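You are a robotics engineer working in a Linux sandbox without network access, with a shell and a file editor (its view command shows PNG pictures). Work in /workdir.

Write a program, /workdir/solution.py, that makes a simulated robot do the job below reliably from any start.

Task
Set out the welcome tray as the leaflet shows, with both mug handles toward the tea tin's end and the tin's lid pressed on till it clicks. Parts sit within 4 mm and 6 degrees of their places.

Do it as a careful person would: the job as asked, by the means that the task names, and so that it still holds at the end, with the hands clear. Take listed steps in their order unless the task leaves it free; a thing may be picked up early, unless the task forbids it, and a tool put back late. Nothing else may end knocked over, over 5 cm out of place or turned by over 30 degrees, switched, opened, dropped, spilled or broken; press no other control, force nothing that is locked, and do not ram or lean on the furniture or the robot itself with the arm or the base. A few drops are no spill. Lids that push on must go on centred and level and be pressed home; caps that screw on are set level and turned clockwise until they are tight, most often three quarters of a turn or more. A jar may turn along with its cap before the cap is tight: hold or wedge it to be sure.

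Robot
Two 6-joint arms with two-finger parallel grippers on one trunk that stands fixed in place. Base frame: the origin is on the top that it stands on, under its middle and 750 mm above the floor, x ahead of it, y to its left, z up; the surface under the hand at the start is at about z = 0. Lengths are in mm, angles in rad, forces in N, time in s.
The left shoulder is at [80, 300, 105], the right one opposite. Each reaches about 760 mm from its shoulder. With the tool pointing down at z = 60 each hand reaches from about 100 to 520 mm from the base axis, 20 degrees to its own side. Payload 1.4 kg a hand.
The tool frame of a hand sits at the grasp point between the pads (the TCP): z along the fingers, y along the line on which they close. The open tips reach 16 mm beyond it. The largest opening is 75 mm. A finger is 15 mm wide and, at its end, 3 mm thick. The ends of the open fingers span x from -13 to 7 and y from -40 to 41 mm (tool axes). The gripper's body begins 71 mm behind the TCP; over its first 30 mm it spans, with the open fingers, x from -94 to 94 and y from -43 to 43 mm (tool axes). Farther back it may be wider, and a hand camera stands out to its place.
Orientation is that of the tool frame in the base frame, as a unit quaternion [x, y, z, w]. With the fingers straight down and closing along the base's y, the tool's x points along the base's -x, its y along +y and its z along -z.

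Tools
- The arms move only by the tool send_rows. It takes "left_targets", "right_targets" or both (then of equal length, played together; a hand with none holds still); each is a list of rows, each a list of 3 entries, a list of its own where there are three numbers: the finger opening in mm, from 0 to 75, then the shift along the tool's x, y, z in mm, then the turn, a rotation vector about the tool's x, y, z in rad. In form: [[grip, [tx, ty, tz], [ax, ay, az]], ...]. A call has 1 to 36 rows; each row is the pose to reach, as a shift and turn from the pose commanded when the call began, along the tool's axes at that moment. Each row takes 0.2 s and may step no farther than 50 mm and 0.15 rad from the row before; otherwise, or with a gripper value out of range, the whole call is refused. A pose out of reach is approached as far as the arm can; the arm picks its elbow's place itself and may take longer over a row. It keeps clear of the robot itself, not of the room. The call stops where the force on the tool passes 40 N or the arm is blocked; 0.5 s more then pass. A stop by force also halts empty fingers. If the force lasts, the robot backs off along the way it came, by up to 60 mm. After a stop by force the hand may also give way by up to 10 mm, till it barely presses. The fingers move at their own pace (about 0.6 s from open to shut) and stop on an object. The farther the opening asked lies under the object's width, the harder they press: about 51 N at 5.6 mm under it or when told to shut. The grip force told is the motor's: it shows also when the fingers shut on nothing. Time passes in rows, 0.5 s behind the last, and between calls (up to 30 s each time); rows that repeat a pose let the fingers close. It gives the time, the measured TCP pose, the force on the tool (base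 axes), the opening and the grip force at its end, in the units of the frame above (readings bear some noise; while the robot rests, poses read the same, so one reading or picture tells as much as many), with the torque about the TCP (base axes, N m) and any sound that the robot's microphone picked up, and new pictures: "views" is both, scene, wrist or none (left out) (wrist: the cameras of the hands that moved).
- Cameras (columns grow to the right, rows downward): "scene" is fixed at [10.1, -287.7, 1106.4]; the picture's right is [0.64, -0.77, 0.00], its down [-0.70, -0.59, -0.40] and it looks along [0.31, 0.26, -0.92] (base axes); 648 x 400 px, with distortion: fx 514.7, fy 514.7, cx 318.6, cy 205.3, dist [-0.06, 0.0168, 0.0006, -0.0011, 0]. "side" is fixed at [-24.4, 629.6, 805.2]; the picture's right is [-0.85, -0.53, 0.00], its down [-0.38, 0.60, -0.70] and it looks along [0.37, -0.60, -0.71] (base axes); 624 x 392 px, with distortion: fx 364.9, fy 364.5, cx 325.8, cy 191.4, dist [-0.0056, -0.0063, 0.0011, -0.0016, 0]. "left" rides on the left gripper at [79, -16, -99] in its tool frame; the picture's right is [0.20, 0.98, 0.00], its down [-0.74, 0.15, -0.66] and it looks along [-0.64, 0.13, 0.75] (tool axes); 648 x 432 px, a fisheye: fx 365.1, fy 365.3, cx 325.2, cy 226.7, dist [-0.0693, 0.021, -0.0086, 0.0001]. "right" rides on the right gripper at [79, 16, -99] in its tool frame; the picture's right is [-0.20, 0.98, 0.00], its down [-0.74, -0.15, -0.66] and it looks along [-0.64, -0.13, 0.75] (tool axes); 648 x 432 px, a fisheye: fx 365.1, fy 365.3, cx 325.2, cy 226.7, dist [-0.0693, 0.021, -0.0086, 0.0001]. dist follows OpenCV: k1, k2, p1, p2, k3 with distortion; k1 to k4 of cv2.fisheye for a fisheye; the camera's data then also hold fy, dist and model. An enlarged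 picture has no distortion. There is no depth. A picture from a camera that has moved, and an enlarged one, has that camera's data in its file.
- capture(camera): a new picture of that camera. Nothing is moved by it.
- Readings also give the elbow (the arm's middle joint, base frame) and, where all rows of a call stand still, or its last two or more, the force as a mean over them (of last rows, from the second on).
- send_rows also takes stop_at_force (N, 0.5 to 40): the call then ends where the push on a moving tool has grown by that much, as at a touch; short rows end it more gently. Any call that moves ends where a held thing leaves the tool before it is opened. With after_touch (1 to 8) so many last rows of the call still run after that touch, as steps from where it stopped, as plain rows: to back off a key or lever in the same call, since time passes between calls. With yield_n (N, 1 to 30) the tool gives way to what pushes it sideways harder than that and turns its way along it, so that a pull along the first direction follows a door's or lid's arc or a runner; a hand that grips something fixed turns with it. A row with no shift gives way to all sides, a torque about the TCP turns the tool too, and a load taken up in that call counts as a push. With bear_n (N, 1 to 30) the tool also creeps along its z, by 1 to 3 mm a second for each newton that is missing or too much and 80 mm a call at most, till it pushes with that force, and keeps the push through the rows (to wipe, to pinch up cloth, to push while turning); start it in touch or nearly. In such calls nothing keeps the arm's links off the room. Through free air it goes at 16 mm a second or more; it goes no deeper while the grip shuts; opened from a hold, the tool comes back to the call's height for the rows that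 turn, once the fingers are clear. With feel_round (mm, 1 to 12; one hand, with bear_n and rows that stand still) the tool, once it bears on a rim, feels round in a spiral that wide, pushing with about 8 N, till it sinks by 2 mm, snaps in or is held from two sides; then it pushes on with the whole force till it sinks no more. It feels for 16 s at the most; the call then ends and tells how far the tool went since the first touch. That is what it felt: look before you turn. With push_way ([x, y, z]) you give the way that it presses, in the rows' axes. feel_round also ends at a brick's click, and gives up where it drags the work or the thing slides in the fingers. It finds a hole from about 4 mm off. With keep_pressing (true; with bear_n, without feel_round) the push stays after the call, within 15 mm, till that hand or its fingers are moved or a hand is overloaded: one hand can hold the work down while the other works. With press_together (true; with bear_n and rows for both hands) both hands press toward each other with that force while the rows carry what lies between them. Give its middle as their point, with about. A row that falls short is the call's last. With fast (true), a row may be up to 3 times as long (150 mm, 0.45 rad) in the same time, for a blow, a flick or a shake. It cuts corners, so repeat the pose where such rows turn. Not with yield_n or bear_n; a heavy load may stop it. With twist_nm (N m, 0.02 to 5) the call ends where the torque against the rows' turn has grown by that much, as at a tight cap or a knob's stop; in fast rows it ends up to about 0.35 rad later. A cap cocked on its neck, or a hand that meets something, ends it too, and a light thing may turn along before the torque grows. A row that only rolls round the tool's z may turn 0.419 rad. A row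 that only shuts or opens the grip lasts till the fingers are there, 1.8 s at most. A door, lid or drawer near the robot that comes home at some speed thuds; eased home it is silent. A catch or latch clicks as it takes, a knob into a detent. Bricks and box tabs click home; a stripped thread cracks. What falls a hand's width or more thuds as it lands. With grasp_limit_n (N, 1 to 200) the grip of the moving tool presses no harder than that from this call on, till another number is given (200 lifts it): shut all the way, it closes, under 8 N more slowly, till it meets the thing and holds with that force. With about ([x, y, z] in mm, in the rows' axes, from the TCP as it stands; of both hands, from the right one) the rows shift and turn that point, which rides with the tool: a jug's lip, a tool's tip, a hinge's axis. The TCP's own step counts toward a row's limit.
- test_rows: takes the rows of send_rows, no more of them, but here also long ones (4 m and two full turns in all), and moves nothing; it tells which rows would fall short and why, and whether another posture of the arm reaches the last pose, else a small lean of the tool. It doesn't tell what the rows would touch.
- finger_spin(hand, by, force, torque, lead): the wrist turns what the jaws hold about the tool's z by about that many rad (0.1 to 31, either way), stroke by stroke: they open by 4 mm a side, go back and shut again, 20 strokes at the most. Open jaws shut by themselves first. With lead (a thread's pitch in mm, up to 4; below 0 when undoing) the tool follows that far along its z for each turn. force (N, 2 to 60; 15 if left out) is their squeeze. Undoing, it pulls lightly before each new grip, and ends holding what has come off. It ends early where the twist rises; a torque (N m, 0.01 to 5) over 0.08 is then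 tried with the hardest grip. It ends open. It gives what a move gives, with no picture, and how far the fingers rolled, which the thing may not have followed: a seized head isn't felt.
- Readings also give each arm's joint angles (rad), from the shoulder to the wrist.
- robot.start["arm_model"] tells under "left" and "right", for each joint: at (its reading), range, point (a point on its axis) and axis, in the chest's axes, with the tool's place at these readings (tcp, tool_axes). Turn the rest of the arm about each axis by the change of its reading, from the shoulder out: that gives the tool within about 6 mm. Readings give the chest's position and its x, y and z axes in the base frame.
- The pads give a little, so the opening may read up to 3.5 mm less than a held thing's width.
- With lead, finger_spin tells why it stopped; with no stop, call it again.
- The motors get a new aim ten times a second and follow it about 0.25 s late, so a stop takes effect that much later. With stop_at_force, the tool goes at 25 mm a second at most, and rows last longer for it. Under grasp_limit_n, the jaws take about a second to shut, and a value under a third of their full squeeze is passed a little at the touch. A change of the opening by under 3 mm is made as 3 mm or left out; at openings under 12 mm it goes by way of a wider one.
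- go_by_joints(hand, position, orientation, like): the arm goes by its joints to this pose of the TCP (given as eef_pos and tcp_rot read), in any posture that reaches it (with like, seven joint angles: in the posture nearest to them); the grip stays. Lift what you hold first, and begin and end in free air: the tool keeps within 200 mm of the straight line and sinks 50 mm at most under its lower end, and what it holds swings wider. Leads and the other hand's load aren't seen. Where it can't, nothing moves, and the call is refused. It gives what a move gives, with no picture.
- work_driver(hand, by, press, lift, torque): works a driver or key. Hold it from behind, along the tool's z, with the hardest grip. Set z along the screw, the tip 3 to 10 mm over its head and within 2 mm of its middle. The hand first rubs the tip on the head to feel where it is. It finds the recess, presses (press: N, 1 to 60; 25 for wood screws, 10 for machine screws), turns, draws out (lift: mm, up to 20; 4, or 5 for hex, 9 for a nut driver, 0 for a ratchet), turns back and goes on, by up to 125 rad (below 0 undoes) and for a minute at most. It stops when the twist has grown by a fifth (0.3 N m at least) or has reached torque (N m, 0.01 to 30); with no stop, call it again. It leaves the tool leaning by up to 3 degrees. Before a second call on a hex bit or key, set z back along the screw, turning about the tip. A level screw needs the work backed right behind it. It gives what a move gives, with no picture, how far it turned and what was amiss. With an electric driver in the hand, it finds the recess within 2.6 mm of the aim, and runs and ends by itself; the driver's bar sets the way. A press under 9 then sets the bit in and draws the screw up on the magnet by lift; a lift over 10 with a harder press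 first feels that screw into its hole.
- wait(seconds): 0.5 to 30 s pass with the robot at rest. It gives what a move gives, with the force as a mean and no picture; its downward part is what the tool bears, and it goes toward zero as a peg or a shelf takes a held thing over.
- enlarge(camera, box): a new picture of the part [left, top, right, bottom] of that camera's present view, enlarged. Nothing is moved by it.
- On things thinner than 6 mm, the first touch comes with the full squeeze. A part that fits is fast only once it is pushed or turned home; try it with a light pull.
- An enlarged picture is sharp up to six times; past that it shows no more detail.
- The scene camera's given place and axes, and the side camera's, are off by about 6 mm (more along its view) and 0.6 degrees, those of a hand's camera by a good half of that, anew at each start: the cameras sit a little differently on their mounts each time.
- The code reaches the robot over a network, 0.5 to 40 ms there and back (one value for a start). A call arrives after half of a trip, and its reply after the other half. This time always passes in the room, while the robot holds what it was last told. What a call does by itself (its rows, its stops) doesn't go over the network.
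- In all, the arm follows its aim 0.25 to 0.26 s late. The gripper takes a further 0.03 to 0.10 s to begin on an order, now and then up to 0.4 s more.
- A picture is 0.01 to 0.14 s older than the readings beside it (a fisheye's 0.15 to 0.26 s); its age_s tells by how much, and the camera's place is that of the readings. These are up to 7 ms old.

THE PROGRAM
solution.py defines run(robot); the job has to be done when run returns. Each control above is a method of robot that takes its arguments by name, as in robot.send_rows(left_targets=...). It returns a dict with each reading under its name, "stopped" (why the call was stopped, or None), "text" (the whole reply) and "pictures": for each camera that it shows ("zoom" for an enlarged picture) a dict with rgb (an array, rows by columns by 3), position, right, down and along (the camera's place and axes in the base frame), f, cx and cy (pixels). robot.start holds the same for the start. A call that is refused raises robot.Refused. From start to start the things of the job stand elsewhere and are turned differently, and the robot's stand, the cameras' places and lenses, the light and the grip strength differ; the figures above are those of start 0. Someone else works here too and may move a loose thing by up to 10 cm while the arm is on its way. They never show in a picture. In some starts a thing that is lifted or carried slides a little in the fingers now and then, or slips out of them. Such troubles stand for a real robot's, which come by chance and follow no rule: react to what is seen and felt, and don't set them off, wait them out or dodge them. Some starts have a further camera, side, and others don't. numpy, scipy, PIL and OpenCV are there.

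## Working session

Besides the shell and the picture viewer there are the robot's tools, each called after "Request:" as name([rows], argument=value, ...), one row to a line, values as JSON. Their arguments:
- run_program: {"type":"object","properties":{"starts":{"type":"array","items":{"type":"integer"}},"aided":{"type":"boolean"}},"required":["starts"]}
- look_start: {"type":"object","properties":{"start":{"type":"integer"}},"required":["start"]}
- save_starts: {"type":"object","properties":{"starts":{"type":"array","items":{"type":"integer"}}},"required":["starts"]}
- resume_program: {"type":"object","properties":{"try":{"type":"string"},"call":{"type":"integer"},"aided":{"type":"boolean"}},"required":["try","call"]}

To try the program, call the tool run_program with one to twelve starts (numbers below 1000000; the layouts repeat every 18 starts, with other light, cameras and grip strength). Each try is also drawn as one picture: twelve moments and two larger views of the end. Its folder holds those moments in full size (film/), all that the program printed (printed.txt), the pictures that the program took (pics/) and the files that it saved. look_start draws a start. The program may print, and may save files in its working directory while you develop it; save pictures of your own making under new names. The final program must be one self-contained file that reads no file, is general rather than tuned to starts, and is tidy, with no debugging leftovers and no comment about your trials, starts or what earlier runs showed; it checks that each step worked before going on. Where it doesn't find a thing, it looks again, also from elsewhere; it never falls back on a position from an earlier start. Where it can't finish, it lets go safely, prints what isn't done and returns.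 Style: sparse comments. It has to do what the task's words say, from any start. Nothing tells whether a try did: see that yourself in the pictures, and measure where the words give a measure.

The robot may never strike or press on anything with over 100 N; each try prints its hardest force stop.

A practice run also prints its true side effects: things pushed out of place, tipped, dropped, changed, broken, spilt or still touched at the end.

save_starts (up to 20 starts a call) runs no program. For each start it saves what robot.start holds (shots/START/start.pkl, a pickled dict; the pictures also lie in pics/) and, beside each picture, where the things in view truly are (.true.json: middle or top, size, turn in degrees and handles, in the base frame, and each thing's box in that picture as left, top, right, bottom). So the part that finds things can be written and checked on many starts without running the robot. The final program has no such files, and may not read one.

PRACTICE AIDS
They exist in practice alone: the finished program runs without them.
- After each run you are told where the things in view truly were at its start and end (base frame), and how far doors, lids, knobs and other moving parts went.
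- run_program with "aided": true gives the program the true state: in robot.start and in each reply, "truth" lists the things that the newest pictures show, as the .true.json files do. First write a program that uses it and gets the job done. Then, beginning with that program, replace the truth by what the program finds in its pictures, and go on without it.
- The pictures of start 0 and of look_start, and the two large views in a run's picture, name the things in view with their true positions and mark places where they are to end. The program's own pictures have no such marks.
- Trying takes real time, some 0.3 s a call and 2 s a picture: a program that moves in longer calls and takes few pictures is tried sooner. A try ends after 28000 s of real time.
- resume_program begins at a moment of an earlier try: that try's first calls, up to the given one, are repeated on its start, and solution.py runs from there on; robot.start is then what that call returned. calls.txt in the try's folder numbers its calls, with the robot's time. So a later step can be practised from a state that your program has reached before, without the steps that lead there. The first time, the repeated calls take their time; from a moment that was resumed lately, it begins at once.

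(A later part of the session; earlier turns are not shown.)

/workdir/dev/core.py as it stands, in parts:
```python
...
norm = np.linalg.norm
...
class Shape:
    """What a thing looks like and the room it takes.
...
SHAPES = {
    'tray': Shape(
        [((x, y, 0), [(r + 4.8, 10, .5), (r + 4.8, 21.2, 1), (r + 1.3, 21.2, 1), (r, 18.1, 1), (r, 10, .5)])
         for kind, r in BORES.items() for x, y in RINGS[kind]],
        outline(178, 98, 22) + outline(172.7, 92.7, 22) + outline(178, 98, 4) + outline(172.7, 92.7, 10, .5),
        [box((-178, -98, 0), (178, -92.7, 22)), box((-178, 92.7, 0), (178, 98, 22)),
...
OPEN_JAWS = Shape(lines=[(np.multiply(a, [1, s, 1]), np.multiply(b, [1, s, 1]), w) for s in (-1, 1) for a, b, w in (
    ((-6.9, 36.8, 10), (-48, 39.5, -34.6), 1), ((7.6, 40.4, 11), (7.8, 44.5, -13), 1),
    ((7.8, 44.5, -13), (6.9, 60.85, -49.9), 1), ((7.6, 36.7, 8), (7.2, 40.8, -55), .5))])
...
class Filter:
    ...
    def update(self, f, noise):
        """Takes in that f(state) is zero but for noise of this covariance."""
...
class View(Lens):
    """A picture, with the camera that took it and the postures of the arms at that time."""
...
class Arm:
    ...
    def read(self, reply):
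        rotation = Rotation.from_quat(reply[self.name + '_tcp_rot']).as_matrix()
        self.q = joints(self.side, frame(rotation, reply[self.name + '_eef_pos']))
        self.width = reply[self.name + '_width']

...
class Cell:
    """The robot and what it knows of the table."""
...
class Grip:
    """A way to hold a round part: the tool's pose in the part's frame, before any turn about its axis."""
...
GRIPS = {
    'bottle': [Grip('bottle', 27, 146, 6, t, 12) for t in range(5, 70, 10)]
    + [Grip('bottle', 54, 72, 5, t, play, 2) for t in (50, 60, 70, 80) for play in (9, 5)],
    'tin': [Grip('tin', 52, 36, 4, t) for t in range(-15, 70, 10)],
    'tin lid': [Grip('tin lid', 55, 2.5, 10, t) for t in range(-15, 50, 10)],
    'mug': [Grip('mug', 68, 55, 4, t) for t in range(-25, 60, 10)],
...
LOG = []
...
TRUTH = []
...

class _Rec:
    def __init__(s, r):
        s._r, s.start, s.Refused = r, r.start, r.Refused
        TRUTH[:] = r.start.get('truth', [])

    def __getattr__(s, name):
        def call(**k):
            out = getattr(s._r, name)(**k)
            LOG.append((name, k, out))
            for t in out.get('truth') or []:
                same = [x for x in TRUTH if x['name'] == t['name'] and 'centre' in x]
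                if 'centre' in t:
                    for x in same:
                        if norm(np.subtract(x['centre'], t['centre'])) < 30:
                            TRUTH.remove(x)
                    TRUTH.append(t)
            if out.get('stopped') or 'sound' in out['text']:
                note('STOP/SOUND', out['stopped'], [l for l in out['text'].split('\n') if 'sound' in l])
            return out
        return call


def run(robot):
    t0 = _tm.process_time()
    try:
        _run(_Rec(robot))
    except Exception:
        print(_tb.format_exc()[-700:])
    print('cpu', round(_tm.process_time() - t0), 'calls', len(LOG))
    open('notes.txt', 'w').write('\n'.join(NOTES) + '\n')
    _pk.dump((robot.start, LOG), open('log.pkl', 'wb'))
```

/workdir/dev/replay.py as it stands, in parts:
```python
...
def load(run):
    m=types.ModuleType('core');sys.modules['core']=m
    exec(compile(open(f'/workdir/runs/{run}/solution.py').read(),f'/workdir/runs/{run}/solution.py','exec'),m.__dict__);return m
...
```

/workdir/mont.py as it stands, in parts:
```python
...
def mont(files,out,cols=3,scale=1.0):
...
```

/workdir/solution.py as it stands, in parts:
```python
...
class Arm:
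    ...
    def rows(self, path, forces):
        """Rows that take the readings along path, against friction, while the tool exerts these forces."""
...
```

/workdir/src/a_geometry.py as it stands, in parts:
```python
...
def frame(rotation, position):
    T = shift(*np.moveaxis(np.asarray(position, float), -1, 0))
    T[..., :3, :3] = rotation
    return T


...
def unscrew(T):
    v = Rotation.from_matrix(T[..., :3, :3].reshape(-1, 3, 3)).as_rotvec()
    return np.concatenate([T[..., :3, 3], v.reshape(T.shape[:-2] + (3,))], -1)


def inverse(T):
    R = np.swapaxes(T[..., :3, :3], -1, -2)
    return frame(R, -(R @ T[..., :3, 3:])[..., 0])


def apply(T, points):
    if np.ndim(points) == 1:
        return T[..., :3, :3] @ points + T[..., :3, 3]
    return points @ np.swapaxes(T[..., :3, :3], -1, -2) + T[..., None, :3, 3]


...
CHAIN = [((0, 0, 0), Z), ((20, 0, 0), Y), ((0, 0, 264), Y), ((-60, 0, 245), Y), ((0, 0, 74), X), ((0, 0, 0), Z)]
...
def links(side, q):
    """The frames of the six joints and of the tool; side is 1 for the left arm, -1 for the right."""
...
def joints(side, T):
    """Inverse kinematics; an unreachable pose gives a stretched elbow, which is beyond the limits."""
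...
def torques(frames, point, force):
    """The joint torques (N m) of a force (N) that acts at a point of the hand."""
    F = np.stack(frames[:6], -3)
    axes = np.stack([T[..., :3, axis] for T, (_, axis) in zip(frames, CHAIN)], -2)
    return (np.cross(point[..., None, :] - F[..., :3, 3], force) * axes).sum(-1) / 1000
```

View /workdir/v/a.png

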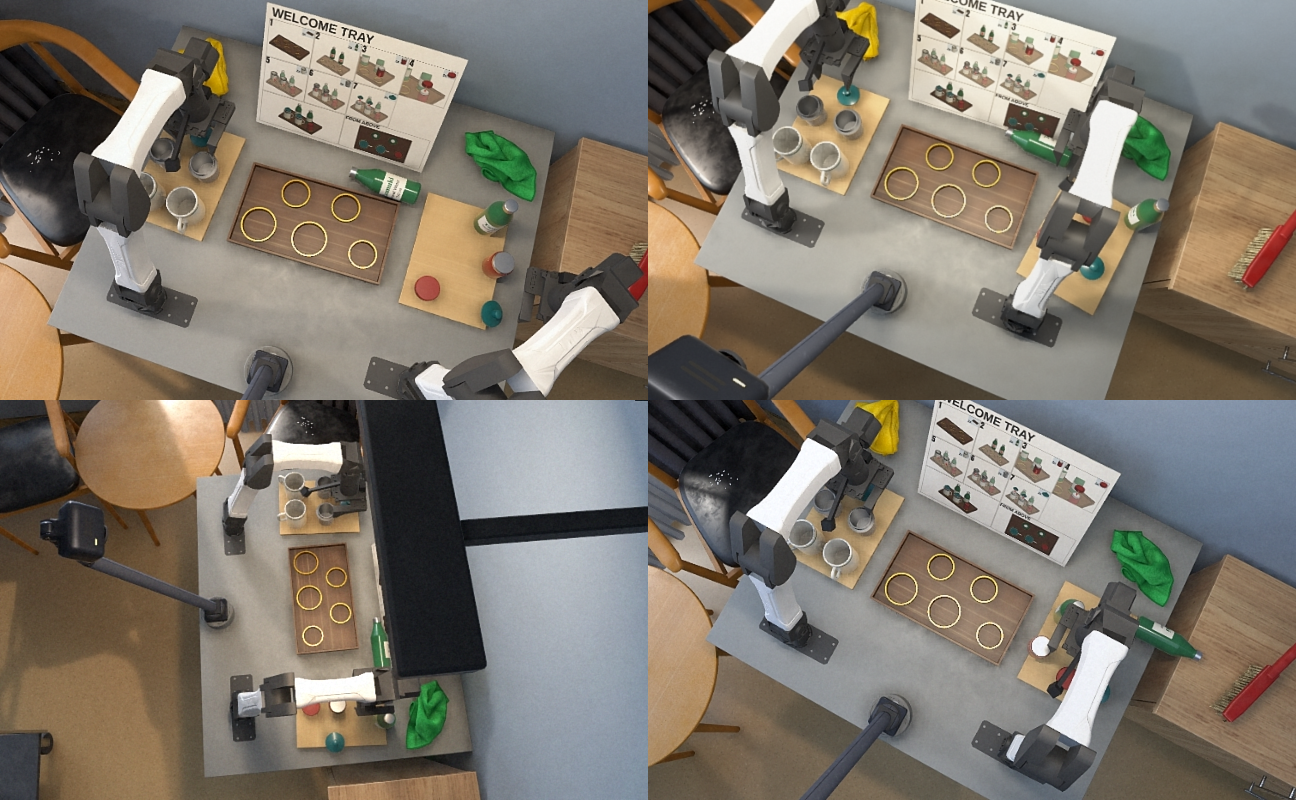

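```bash
cd /workdir && df -h . | tail -1; du -sh runs/009_start6/* ; python3 - <<'E'
p='src/z_debug.py';s=open(p).read()
s=s.replace('''class _Rec:''','''STATES = {}
_view_init, _look, _overlook = View.__init__, Cell.look, Cell.overlook


def _vi(s, picture, camera, postures):
    _view_init(s, picture, camera, postures)
    s.index = len(LOG) - 1


def _vset(s, d):
    _view_init(s, list(LOG[d['index']][2]['pictures'].values())[0], None, None)
    s.__dict__.update(d)


def shape_named(k):
    return OPEN_JAWS if k == 'jaws' else SHAPES[k]


def grip_named(k, i):
    return GRIPS[k][i]


def _snap(f):
    def g(s, *a):
        views = f(s, *a)
        s.all_views = getattr(s, 'all_views', []) + views
        r, s.robot = s.robot, None
        if RECORD:
            STATES[len(LOG)] = _pk.dumps((s, views))
        s.robot = r
        return views
    return g


RECORD = False
View.__init__, View.__setstate__, Cell.look, Cell.overlook = _vi, _vset, _snap(_look), _snap(_overlook)
View.__getstate__ = lambda s: {k: v for k, v in s.__dict__.items() if k in ('camera', 'postures', 'frozen', 'index')}
Shape.__reduce__ = lambda s: (shape_named, (next((k for k, v in SHAPES.items() if v is s), 'jaws'),))
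Grip.__reduce__ = lambda s: (grip_named, next((k, v.index(s)) for k, v in GRIPS.items() if s in v))


def _register():
    import sys, types
    if __name__ != 'core':
        m = types.ModuleType('core')
        m.__dict__.update(globals())
        sys.modules['core'] = m
        for v in list(globals().values()):
            if getattr(v, '__module__', None) == __name__ and isinstance(v, (type, types.FunctionType)):
                v.__module__ = 'core'


def state(run, call):
    start, LOG[:], states = _pk.load(open(f'/workdir/runs/{run}/log.pkl', 'rb'))
    del LOG[call:]
    for _, _, out in LOG:
        _truth(out)
    return _pk.loads(states[call])


def _truth(out):
    for t in out.get('truth') or []:
        if 'centre' in t:
            TRUTH[:] = [x for x in TRUTH if not (x['name'] == t['name'] and 'centre' in x and norm(np.subtract(x['centre'], t['centre'])) < 30)] + [t]


class _Rec:''')
a=s.index("            for t in out.get('truth') or []:\n                same");b=s.index("            if out.get('stopped') or")
s=s[:a]+"            _truth(out)\n"+s[b:]
s=s.replace("    t0 = _tm.process_time()\n","    global RECORD\n    RECORD = True\n    _register()\n    t0 = _tm.process_time()\n")
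s=s.replace("(robot.start, LOG)","(robot.start, LOG, STATES)")
open(p,'w').write(s)
E
python3 - <<'E'
import pickle,numpy as np,sys
sys.path.insert(0,'/workdir/dev')
from core import *
s,L=pickle.load(open('/workdir/runs/009_start6/log.pkl','rb'))
import cv2;sys.path.insert(0,'/workdir');from mont import mont
ims=[list(L[i][2]['pictures'].values())[0]['rgb'][...,::-1] for i in (266,267,277,278)]
mont([cv2.resize(im[60:400,130:560],None,fx=2,fy=2,interpolation=cv2.INTER_CUBIC) for im in ims],'/workdir/v/a.png',2,1)
for i in range(262,279):
    n,k,o=L[i]
    if n=='send_rows': print(i+1,len(k['right_targets']),np.round(k['right_targets'][-1][1],1),o['right_eef_pos'],o['right_contact_force'],o['right_width'])
E
```

```text
/dev/vda        252G  2.2G   80G   3% /
8.0K	runs/009_start6/calls.txt
3.5M	runs/009_start6/film
1.7M	runs/009_start6/film.png
55M	runs/009_start6/log.pkl
8.0K	runs/009_start6/notes.txt
24M	runs/009_start6/pics
4.0K	runs/009_start6/printed.txt
80K	runs/009_start6/solution.py
263 2 [ 0.2 -0.3  0.5] [265.4, -112.9, 105.9] [-0.5, -1.1, -0.6] 53.6
264 2 [ 0.  -0.   0.5] [265.6, -112.9, 105.8] [-1.1, -1.2, -0.4] 53.6
265 2 [0.1 0.1 0.5] [265.7, -113.7, 104.3] [-1.0, -0.8, -1.4] 53.6
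269 2 [-0.1 -0.7  2.1] [266.6, -114.0, 103.1] [-1.1, 0.6, -0.4] 53.6
270 2 [-0.2  0.4 -0.8] [266.6, -113.7, 103.3] [-1.3, -0.6, -0.8] 53.6
271 2 [-0.1  0.3 -0.7] [266.4, -113.5, 103.5] [-0.9, 0.3, -0.4] 53.6
272 2 [-0.1  0.1 -0.6] [266.8, -113.0, 103.8] [-0.2, 0.6, -1.2] 53.6
273 2 [ 0.4 -0.  -0.5] [266.7, -113.0, 104.0] [0.2, 1.0, 0.1] 53.6
274 2 [ 0.4 -0.1 -0.3] [266.6, -113.1, 104.0] [0.5, 0.3, -0.5] 53.6
275 8 [ 3.6 -0.  14.6] [266.5, -113.5, 92.3] [2.0, 1.8, 1.2] 53.6
276 2 [ 0.5 -0.   1.1] [266.7, -113.5, 91.1] [0.2, 0.5, 2.4] 53.6
```

View /workdir/v/a.png

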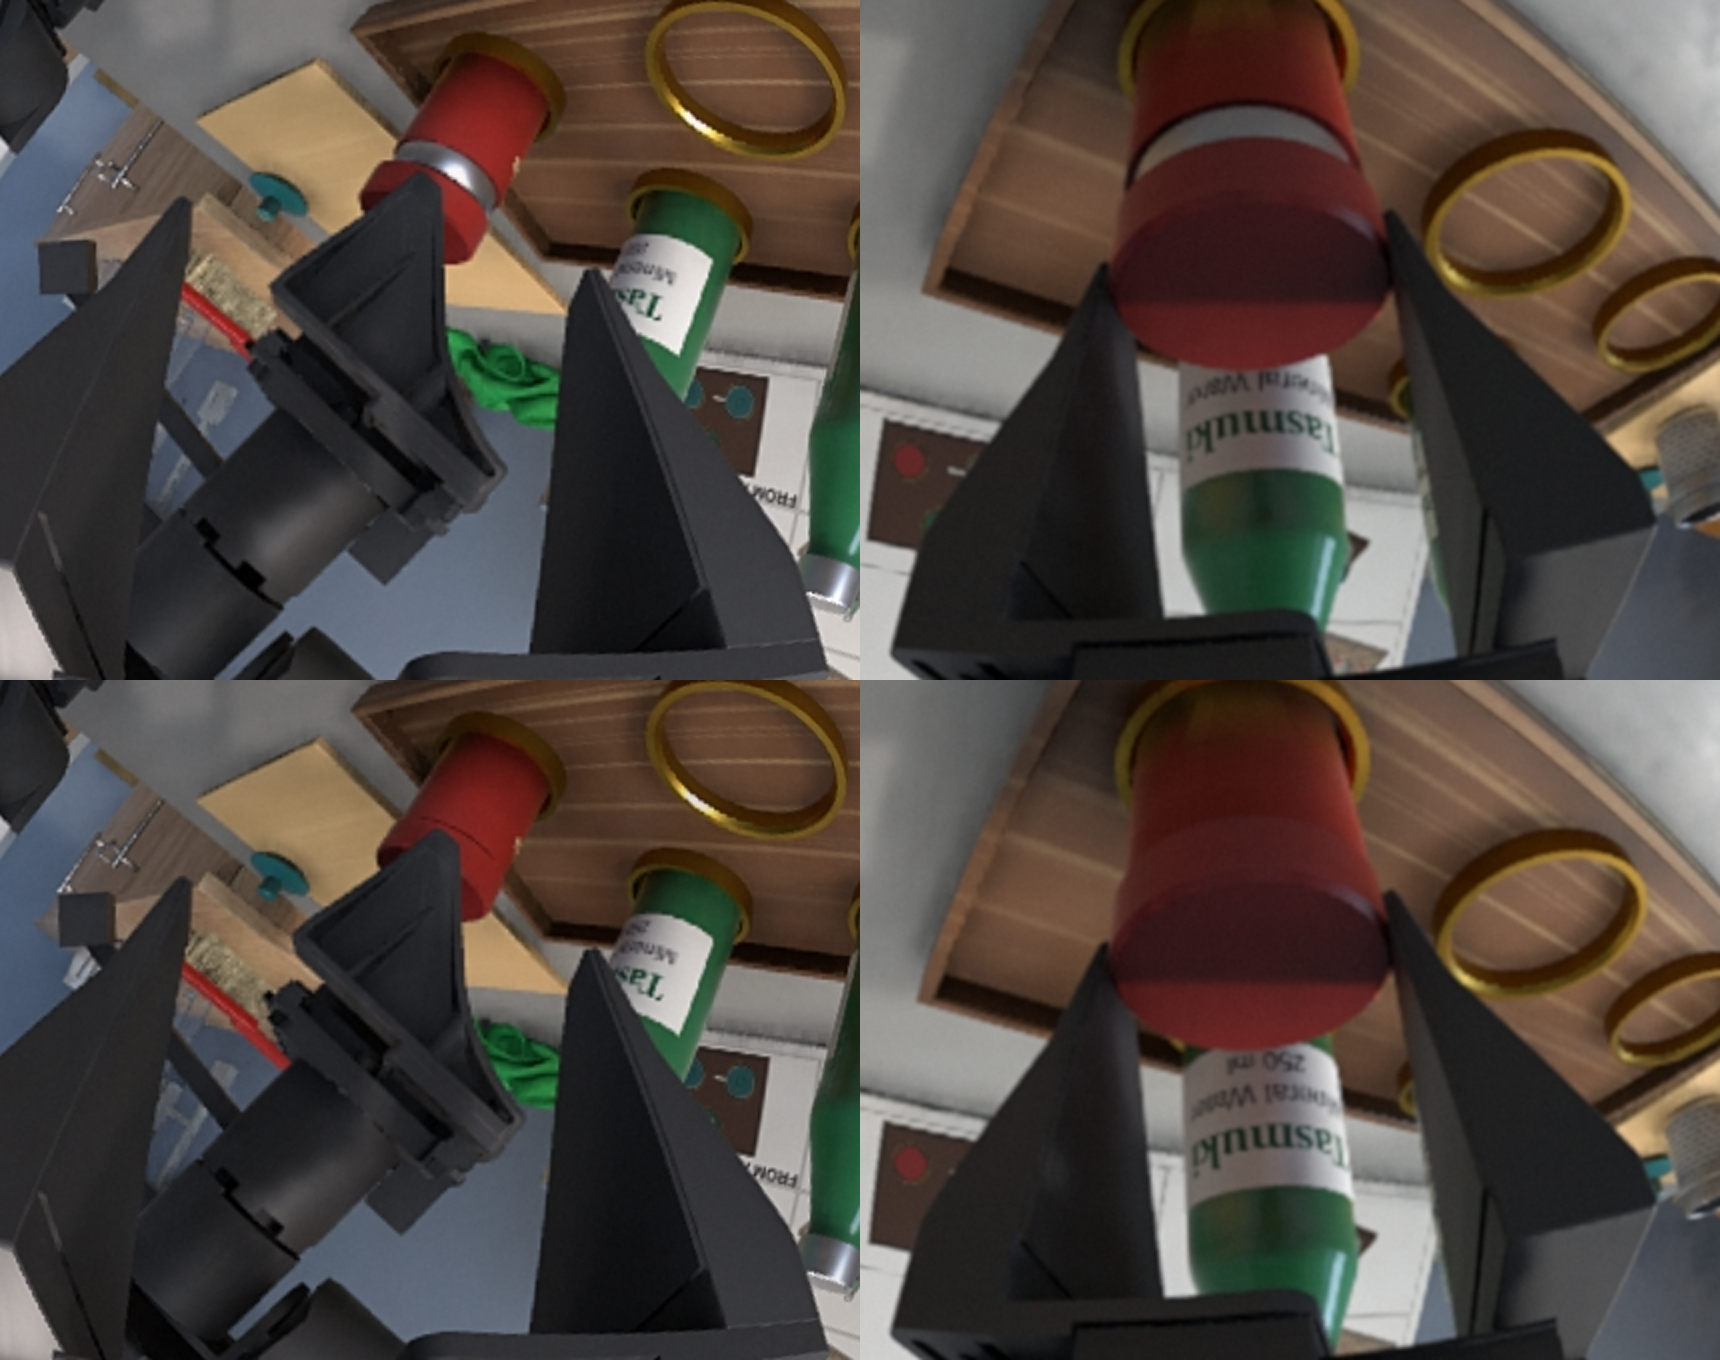

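```bash
cd /workdir && cat src/a_geometry.py > solution.py && cat >> solution.py <<'E'
np.set_printoptions(precision=2, suppress=True, linewidth=200)
def rd(o):
    return joints(-1, frame(Rotation.from_quat(o['right_tcp_rot']).as_matrix(), o['right_eef_pos']))
def run(robot):
    K=np.array([80,80,80,10,10,10.])
    o=robot.start;q0=rd(o);F=links(-1,q0);aim=q0.copy();p=apply(F[6],np.array([0,0,10.]))
    t0=None
    for f in (0,4,8,12,16,20,25,30,35,15,0):
        new=q0+torques(F,p,np.array([0,0,-f]))/K
        back=inverse(links(-1,aim)[6]);rows=[]
        for q in list(np.linspace(aim,new,6)[1:])+[new,new]:
            d=unscrew(back@links(-1,q)[6]);rows.append([0,d[:3].tolist(),d[3:].tolist()])
        o=robot.send_rows(right_targets=rows,views='none' if f else 'wrist');aim=new;q=rd(o)
        G=links(-1,q);w=np.array(o['right_contact_force']);m=np.array(o['right_wrist_torque'])
        ax=np.array([T[:3,a] for T,(_,a) in zip(G,CHAIN)])
        tau=-(torques(G,G[6][:3,3],w)+ax@m)
        print(f,o['right_eef_pos'],w,m,'tau',tau,'d',(aim-q)*100,'dq',(q-q0)*100,o['right_width'],o['stopped'],[l for l in o['text'].split('\n') if 'sound' in l or 'click' in l],[k for k in o if 'sound' in k])
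        if o['stopped']: break
E
```

```text
(no output)
```

Request:
resume_program(try="009_start6", call=277, aided=true)

```text
start 6: the program ran to its end; ended at 398 s after 11 calls; force stops 0; side effects: tea tin lid is still touched; picture: runs/010_start6/film.png
truly, at the start (base frame, mm): welcome tray middle [324.0, 11.0, 11.0], turned -97.0 degrees; infuser mug middle [263.0, 281.0, 51.0], turned -165.0 degrees; tea infuser middle [377.0, 285.0, 43.0], turned 90.0 degrees; infuser lid middle [314.0, -410.0, 24.0], turned -131.0 degrees; mineral water bottle middle [449.0, -234.0, 90.0], turned 10.0 degrees; infuser mug middle [264.0, 392.0, 51.0], turned 150.0 degrees; tea infuser middle [377.0, 385.0, 43.0], turned 90.0 degrees; infuser lid middle [458.0, 335.0, 24.0], turned 90.0 degrees; mineral water bottle middle [418.0, -395.0, 90.0], turned -120.0 degrees; tea tin middle [365.0, -258.0, 43.0], turned 54.0 degrees; tin lid middle [275.0, -227.0, 16.0], turned 171.0 degrees; mug board middle [355.0, 335.0, 4.0], turned -90.0 degrees; bottle board middle [355.0, -325.0, 4.0], turned -90.0 degrees; duster middle [637.0, 385.0, 19.0], its own corners [[595.0, 387.0, 2.0], [580.0, 319.0, 18.0], [577.0, 316.0, 20.0], [668.0, 484.0, 2.0]], 25% lying open; hand brush middle [490.0, -730.0, 69.0], turned 160.0 degrees; tray leaflet middle [625.0, -31.0, 133.0], turned -92.0 degrees
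truly, at the end (base frame, mm): welcome tray middle [324.0, 11.0, 11.0], turned -97.0 degrees; infuser mug middle [263.0, 281.0, 51.0], turned -165.0 degrees; tea infuser middle [377.0, 285.0, 43.0], turned 90.0 degrees; infuser lid middle [314.0, -410.0, 24.0], turned -131.0 degrees; mineral water bottle middle [382.0, 64.0, 92.0], turned 48.0 degrees; infuser mug middle [264.0, 392.0, 51.0], turned 150.0 degrees; tea infuser middle [377.0, 385.0, 43.0], turned 90.0 degrees; infuser lid middle [458.0, 335.0, 24.0], turned 90.0 degrees; mineral water bottle middle [369.0, -54.0, 92.0], turned -67.0 degrees; tea tin middle [267.0, -108.0, 45.0], turned 92.0 degrees; tin lid middle [267.0, -108.0, 78.0], turned -166.0 degrees; bottle board middle [355.0, -325.0, 4.0], turned -90.0 degrees; tray leaflet middle [625.0, -31.0, 133.0], turned -92.0 degrees; mug board middle [355.0, 335.0, 4.0], turned -90.0 degrees; duster middle [619.0, -359.0, 19.0], its own corners [[696.0, -340.0, 2.0], [603.0, -383.0, 2.0], [544.0, -468.0, 2.0], [678.0, -307.0, 5.0]], 29% lying open
0 [266.8, -113.6, 91.3] [0.3 0.3 2. ] [-0.02  0.05  0.01] tau [-0.02  0.47  0.6   0.08  0.03  0.  ] d [0. 0. 0. 0. 0. 0.] dq [0. 0. 0. 0. 0. 0.] 53.6 None [] []
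4 [265.8, -113.2, 90.9] [-0.1 -0.2  5.8] [-0.07  0.06  0.05] tau [-0.03  1.4   1.4  -0.04 -0.01  0.06] d [-0.33  1.87  0.61  1.35 -0.04 -0.32] dq [ 0.33 -0.57  0.74 -0.61  0.05  0.32] 53.6 None [] []
8 [266.2, -113.6, 90.5] [-1.2 -1.6  8.2] [-0.04  0.02 -0.02] tau [ 0.13  2.05  1.59 -0.39 -0.08  0.01] d [-0.02  2.82  2.16  1.88  0.19 -0.23] dq [ 0.02 -0.21  0.53 -0.4  -0.16  0.23] 53.6 None [] []
12 [266.4, -113.6, 89.9] [ 0.3  0.8 13.5] [ 0.   -0.01 -0.02] tau [-0.09  3.5   3.8   0.41  0.06 -0.04] d [-0.21  3.88  3.5   2.69 -0.18 -0.19] dq [ 0.21  0.03  0.52 -0.48  0.23  0.18] 53.6 None [] []
16 [266.0, -113.6, 88.8] [ 1.1  0.9 15.9] [-0.05 -0.05  0.01] tau [ 0.01  4.13  4.63  0.61 -0.06  0.02] d [-0.06  5.39  4.19  4.04  0.21 -0.29] dq [ 0.06 -0.17  1.17 -1.08 -0.14  0.27] 53.6 None [] []
20 [266.3, -113.8, 88.5] [ 0.1  0.3 18.9] [-0.01 -0.13  0.03] tau [-0.07  4.97  5.18  0.45 -0.04  0.04] d [ 0.    6.38  5.74  4.6   0.13 -0.28] dq [-0.    0.14  0.97 -0.91 -0.05  0.26] 53.6 None [] []
25 [265.3, -114.3, 85.2] [-0.5 -0.3 21.6] [ 0.06 -0.19 -0.02] tau [-0.01  5.72  5.66  0.3  -0.06 -0.01] d [-0.28  6.93  7.23  5.38 -0.15 -0.35] dq [ 0.28  1.22  1.16 -0.76  0.26  0.33] 53.6 None [] []
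30 [264.3, -115.1, 83.9] [-0.8 -0.2 25.9] [ 0.17 -0.19 -0.01] tau [-0.1   6.86  6.75  0.34  0.07 -0.03] d [-0.24  8.21  8.76  5.97  0.02 -0.16] dq [ 0.24  1.57  1.3  -0.44  0.1   0.12] 53.6 None [] []
35 [263.7, -115.4, 81.4] [ 0.6  0.6 29.1] [ 0.13 -0.12  0.05] tau [-0.06  7.61  7.95  0.68  0.03  0.04] d [-0.46 10.02  9.25  8.   -0.26 -0.35] dq [ 0.46  1.39  2.49 -1.55  0.41  0.31] 53.7 None [] []
15 [266.3, -113.1, 87.0] [-0.4 -0.7 12.8] [ 0.07 -0.13  0.02] tau [ 0.05  3.44  3.32  0.16 -0.06  0.04] d [-0.27  4.66  3.54  4.48  0.02 -0.09] dq [ 0.27  0.23  1.5  -1.72  0.04  0.07] 53.6 None [] []
0 [267.1, -112.8, 88.2] [-1.2  0.  -0.9] [ 0.   -0.02 -0.01] tau [-0.21 -0.23 -0.47 -0.22  0.12 -0.04] d [-0.03 -0.38 -0.87  1.33  0.18 -0.05] dq [ 0.03  0.38  0.87 -1.33 -0.18  0.05] 53.6 None [] []
```

```bash
cd /workdir && python3 - <<'E'
s=open('solution.py').read()
s=s.replace("(0,4,8,12,16,20,25,30,35,15,0)","(0,8,16,20,25,30,35,40,44,20,0)").replace("views='none' if f else 'wrist'","views='wrist'")
s=s[:s.index("        print(f,o[")]+'''        print(f,o['right_eef_pos'],w,o['right_width'],o['stopped'],[(t['centre'],t['tilt'],t['foot_top_z']) for t in o['truth'] if 'tin' in t['name']],[l for l in o['text'].split('\\n') if not l.startswith(('left','right','chest','time'))])
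        if o['stopped']: break
    print([t for t in o['truth'] if 'tin' in t['name']])
'''
open('solution.py','w').write(s)
E
ls runs/010_start6 runs/010_start6/pics
```

```text
runs/010_start6:
calls.txt
film
film.png
pics
printed.txt
solution.py

runs/010_start6/pics:
311_right.json
311_right.png
322_right.json
322_right.png
```

Request:
resume_program(try="009_start6", call=277, aided=true)

```text
start 6: the program ran to its end; ended at 398 s after 11 calls; force stops 0; side effects: tea tin lid is still touched; picture: runs/011_start6/film.png
truly, at the start (base frame, mm): welcome tray middle [324.0, 11.0, 11.0], turned -97.0 degrees; infuser mug middle [263.0, 281.0, 51.0], turned -165.0 degrees; tea infuser middle [377.0, 285.0, 43.0], turned 90.0 degrees; infuser lid middle [314.0, -410.0, 24.0], turned -131.0 degrees; mineral water bottle middle [449.0, -234.0, 90.0], turned 10.0 degrees; infuser mug middle [264.0, 392.0, 51.0], turned 150.0 degrees; tea infuser middle [377.0, 385.0, 43.0], turned 90.0 degrees; infuser lid middle [458.0, 335.0, 24.0], turned 90.0 degrees; mineral water bottle middle [418.0, -395.0, 90.0], turned -120.0 degrees; tea tin middle [365.0, -258.0, 43.0], turned 54.0 degrees; tin lid middle [275.0, -227.0, 16.0], turned 171.0 degrees; mug board middle [355.0, 335.0, 4.0], turned -90.0 degrees; bottle board middle [355.0, -325.0, 4.0], turned -90.0 degrees; duster middle [637.0, 385.0, 19.0], its own corners [[595.0, 387.0, 2.0], [580.0, 319.0, 18.0], [577.0, 316.0, 20.0], [668.0, 484.0, 2.0]], 25% lying open; hand brush middle [490.0, -730.0, 69.0], turned 160.0 degrees; tray leaflet middle [625.0, -31.0, 133.0], turned -92.0 degrees
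truly, at the end (base frame, mm): welcome tray middle [324.0, 11.0, 11.0], turned -97.0 degrees; infuser mug middle [263.0, 281.0, 51.0], turned -165.0 degrees; tea infuser middle [377.0, 285.0, 43.0], turned 90.0 degrees; infuser lid middle [314.0, -410.0, 24.0], turned -131.0 degrees; mineral water bottle middle [382.0, 64.0, 92.0], turned 48.0 degrees; infuser mug middle [264.0, 392.0, 51.0], turned 150.0 degrees; tea infuser middle [377.0, 385.0, 43.0], turned 90.0 degrees; infuser lid middle [458.0, 335.0, 24.0], turned 90.0 degrees; mineral water bottle middle [369.0, -54.0, 92.0], turned -67.0 degrees; tea tin middle [267.0, -109.0, 46.0], turned 91.0 degrees; tin lid middle [267.0, -109.0, 79.0], turned -167.0 degrees; bottle board middle [355.0, -325.0, 4.0], turned -90.0 degrees; tray leaflet middle [625.0, -31.0, 133.0], turned -92.0 degrees; mug board middle [355.0, 335.0, 4.0], turned -90.0 degrees; duster middle [619.0, -359.0, 19.0], its own corners [[696.0, -340.0, 2.0], [603.0, -383.0, 2.0], [544.0, -468.0, 2.0], [678.0, -307.0, 5.0]], 29% lying open
0 [266.8, -113.6, 91.3] [0.3 0.3 2. ] 53.6 None [([267.0, -109.0, 45.0], 0, [10.0, 80.0]), ([267.0, -109.0, 79.0], 0, [71.0, 87.0])] []
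8 [266.3, -113.7, 90.5] [-1.2  0.   8. ] 53.6 None [([267.0, -109.0, 45.0], 0, [10.0, 80.0]), ([267.0, -109.0, 79.0], 1, [71.0, 87.0])] []
16 [266.5, -113.6, 88.9] [-1.4  0.  14.1] 53.6 None [([267.0, -109.0, 45.0], 0, [10.0, 80.0]), ([267.0, -109.0, 78.0], 0, [70.0, 85.0])] ['heard: snap']
20 [266.4, -113.6, 88.6] [ 0.1  1.1 20.3] 53.6 None [([267.0, -109.0, 45.0], 0, [10.0, 80.0]), ([267.0, -109.0, 78.0], 0, [70.0, 85.0])] []
25 [264.8, -114.8, 85.6] [ 1.   1.3 22.6] 53.6 None [([267.0, -109.0, 45.0], 0, [10.0, 80.0]), ([267.0, -109.0, 78.0], 0, [70.0, 85.0])] []
30 [264.1, -115.0, 83.9] [-0.2 -0.5 26.7] 53.6 None [([267.0, -109.0, 45.0], 0, [10.0, 80.0]), ([267.0, -109.0, 78.0], 0, [70.0, 85.0])] []
35 [264.1, -115.9, 80.4] [ 1.1  1.1 28. ] 53.6 None [([267.0, -109.0, 45.0], 0, [10.0, 80.0]), ([267.0, -109.0, 78.0], 0, [70.0, 85.0])] []
40 [263.6, -115.9, 77.7] [ 0.9  0.5 31.4] 53.5 None [([267.0, -109.0, 45.0], 0, [10.0, 80.0]), ([267.0, -109.0, 78.0], 0, [70.0, 85.0])] []
44 [263.3, -116.0, 77.2] [ 0.3  0.  35.9] 53.5 None [([267.0, -109.0, 45.0], 0, [10.0, 80.0]), ([267.0, -109.0, 78.0], 0, [70.0, 85.0])] []
20 [265.8, -113.4, 82.9] [-0.6 -1.5 14. ] 53.5 None [([267.0, -109.0, 45.0], 0, [10.0, 80.0]), ([267.0, -109.0, 78.0], 0, [70.0, 85.0])] []
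0 [266.6, -112.8, 85.5] [ 0.2 -0.1 -1.6] 53.5 None [([267.0, -109.0, 46.0], 0, [11.0, 81.0]), ([267.0, -109.0, 79.0], 0, [71.0, 87.0])] []
[{'name': 'tea tin', 'centre': [267.0, -109.0, 46.0], 'size': [52.0, 52.0, 70.0], 'yaw': 91.0, 'tilt': 0, 'foot_top_z': [11.0, 81.0]}, {'name': 'tin lid', 'centre': [267.0, -109.0, 79.0], 'size': [55.0, 55.0, 15.0], 'yaw': -167.0, 'tilt': 0, 'foot_top_z': [71.0, 87.0]}]
```

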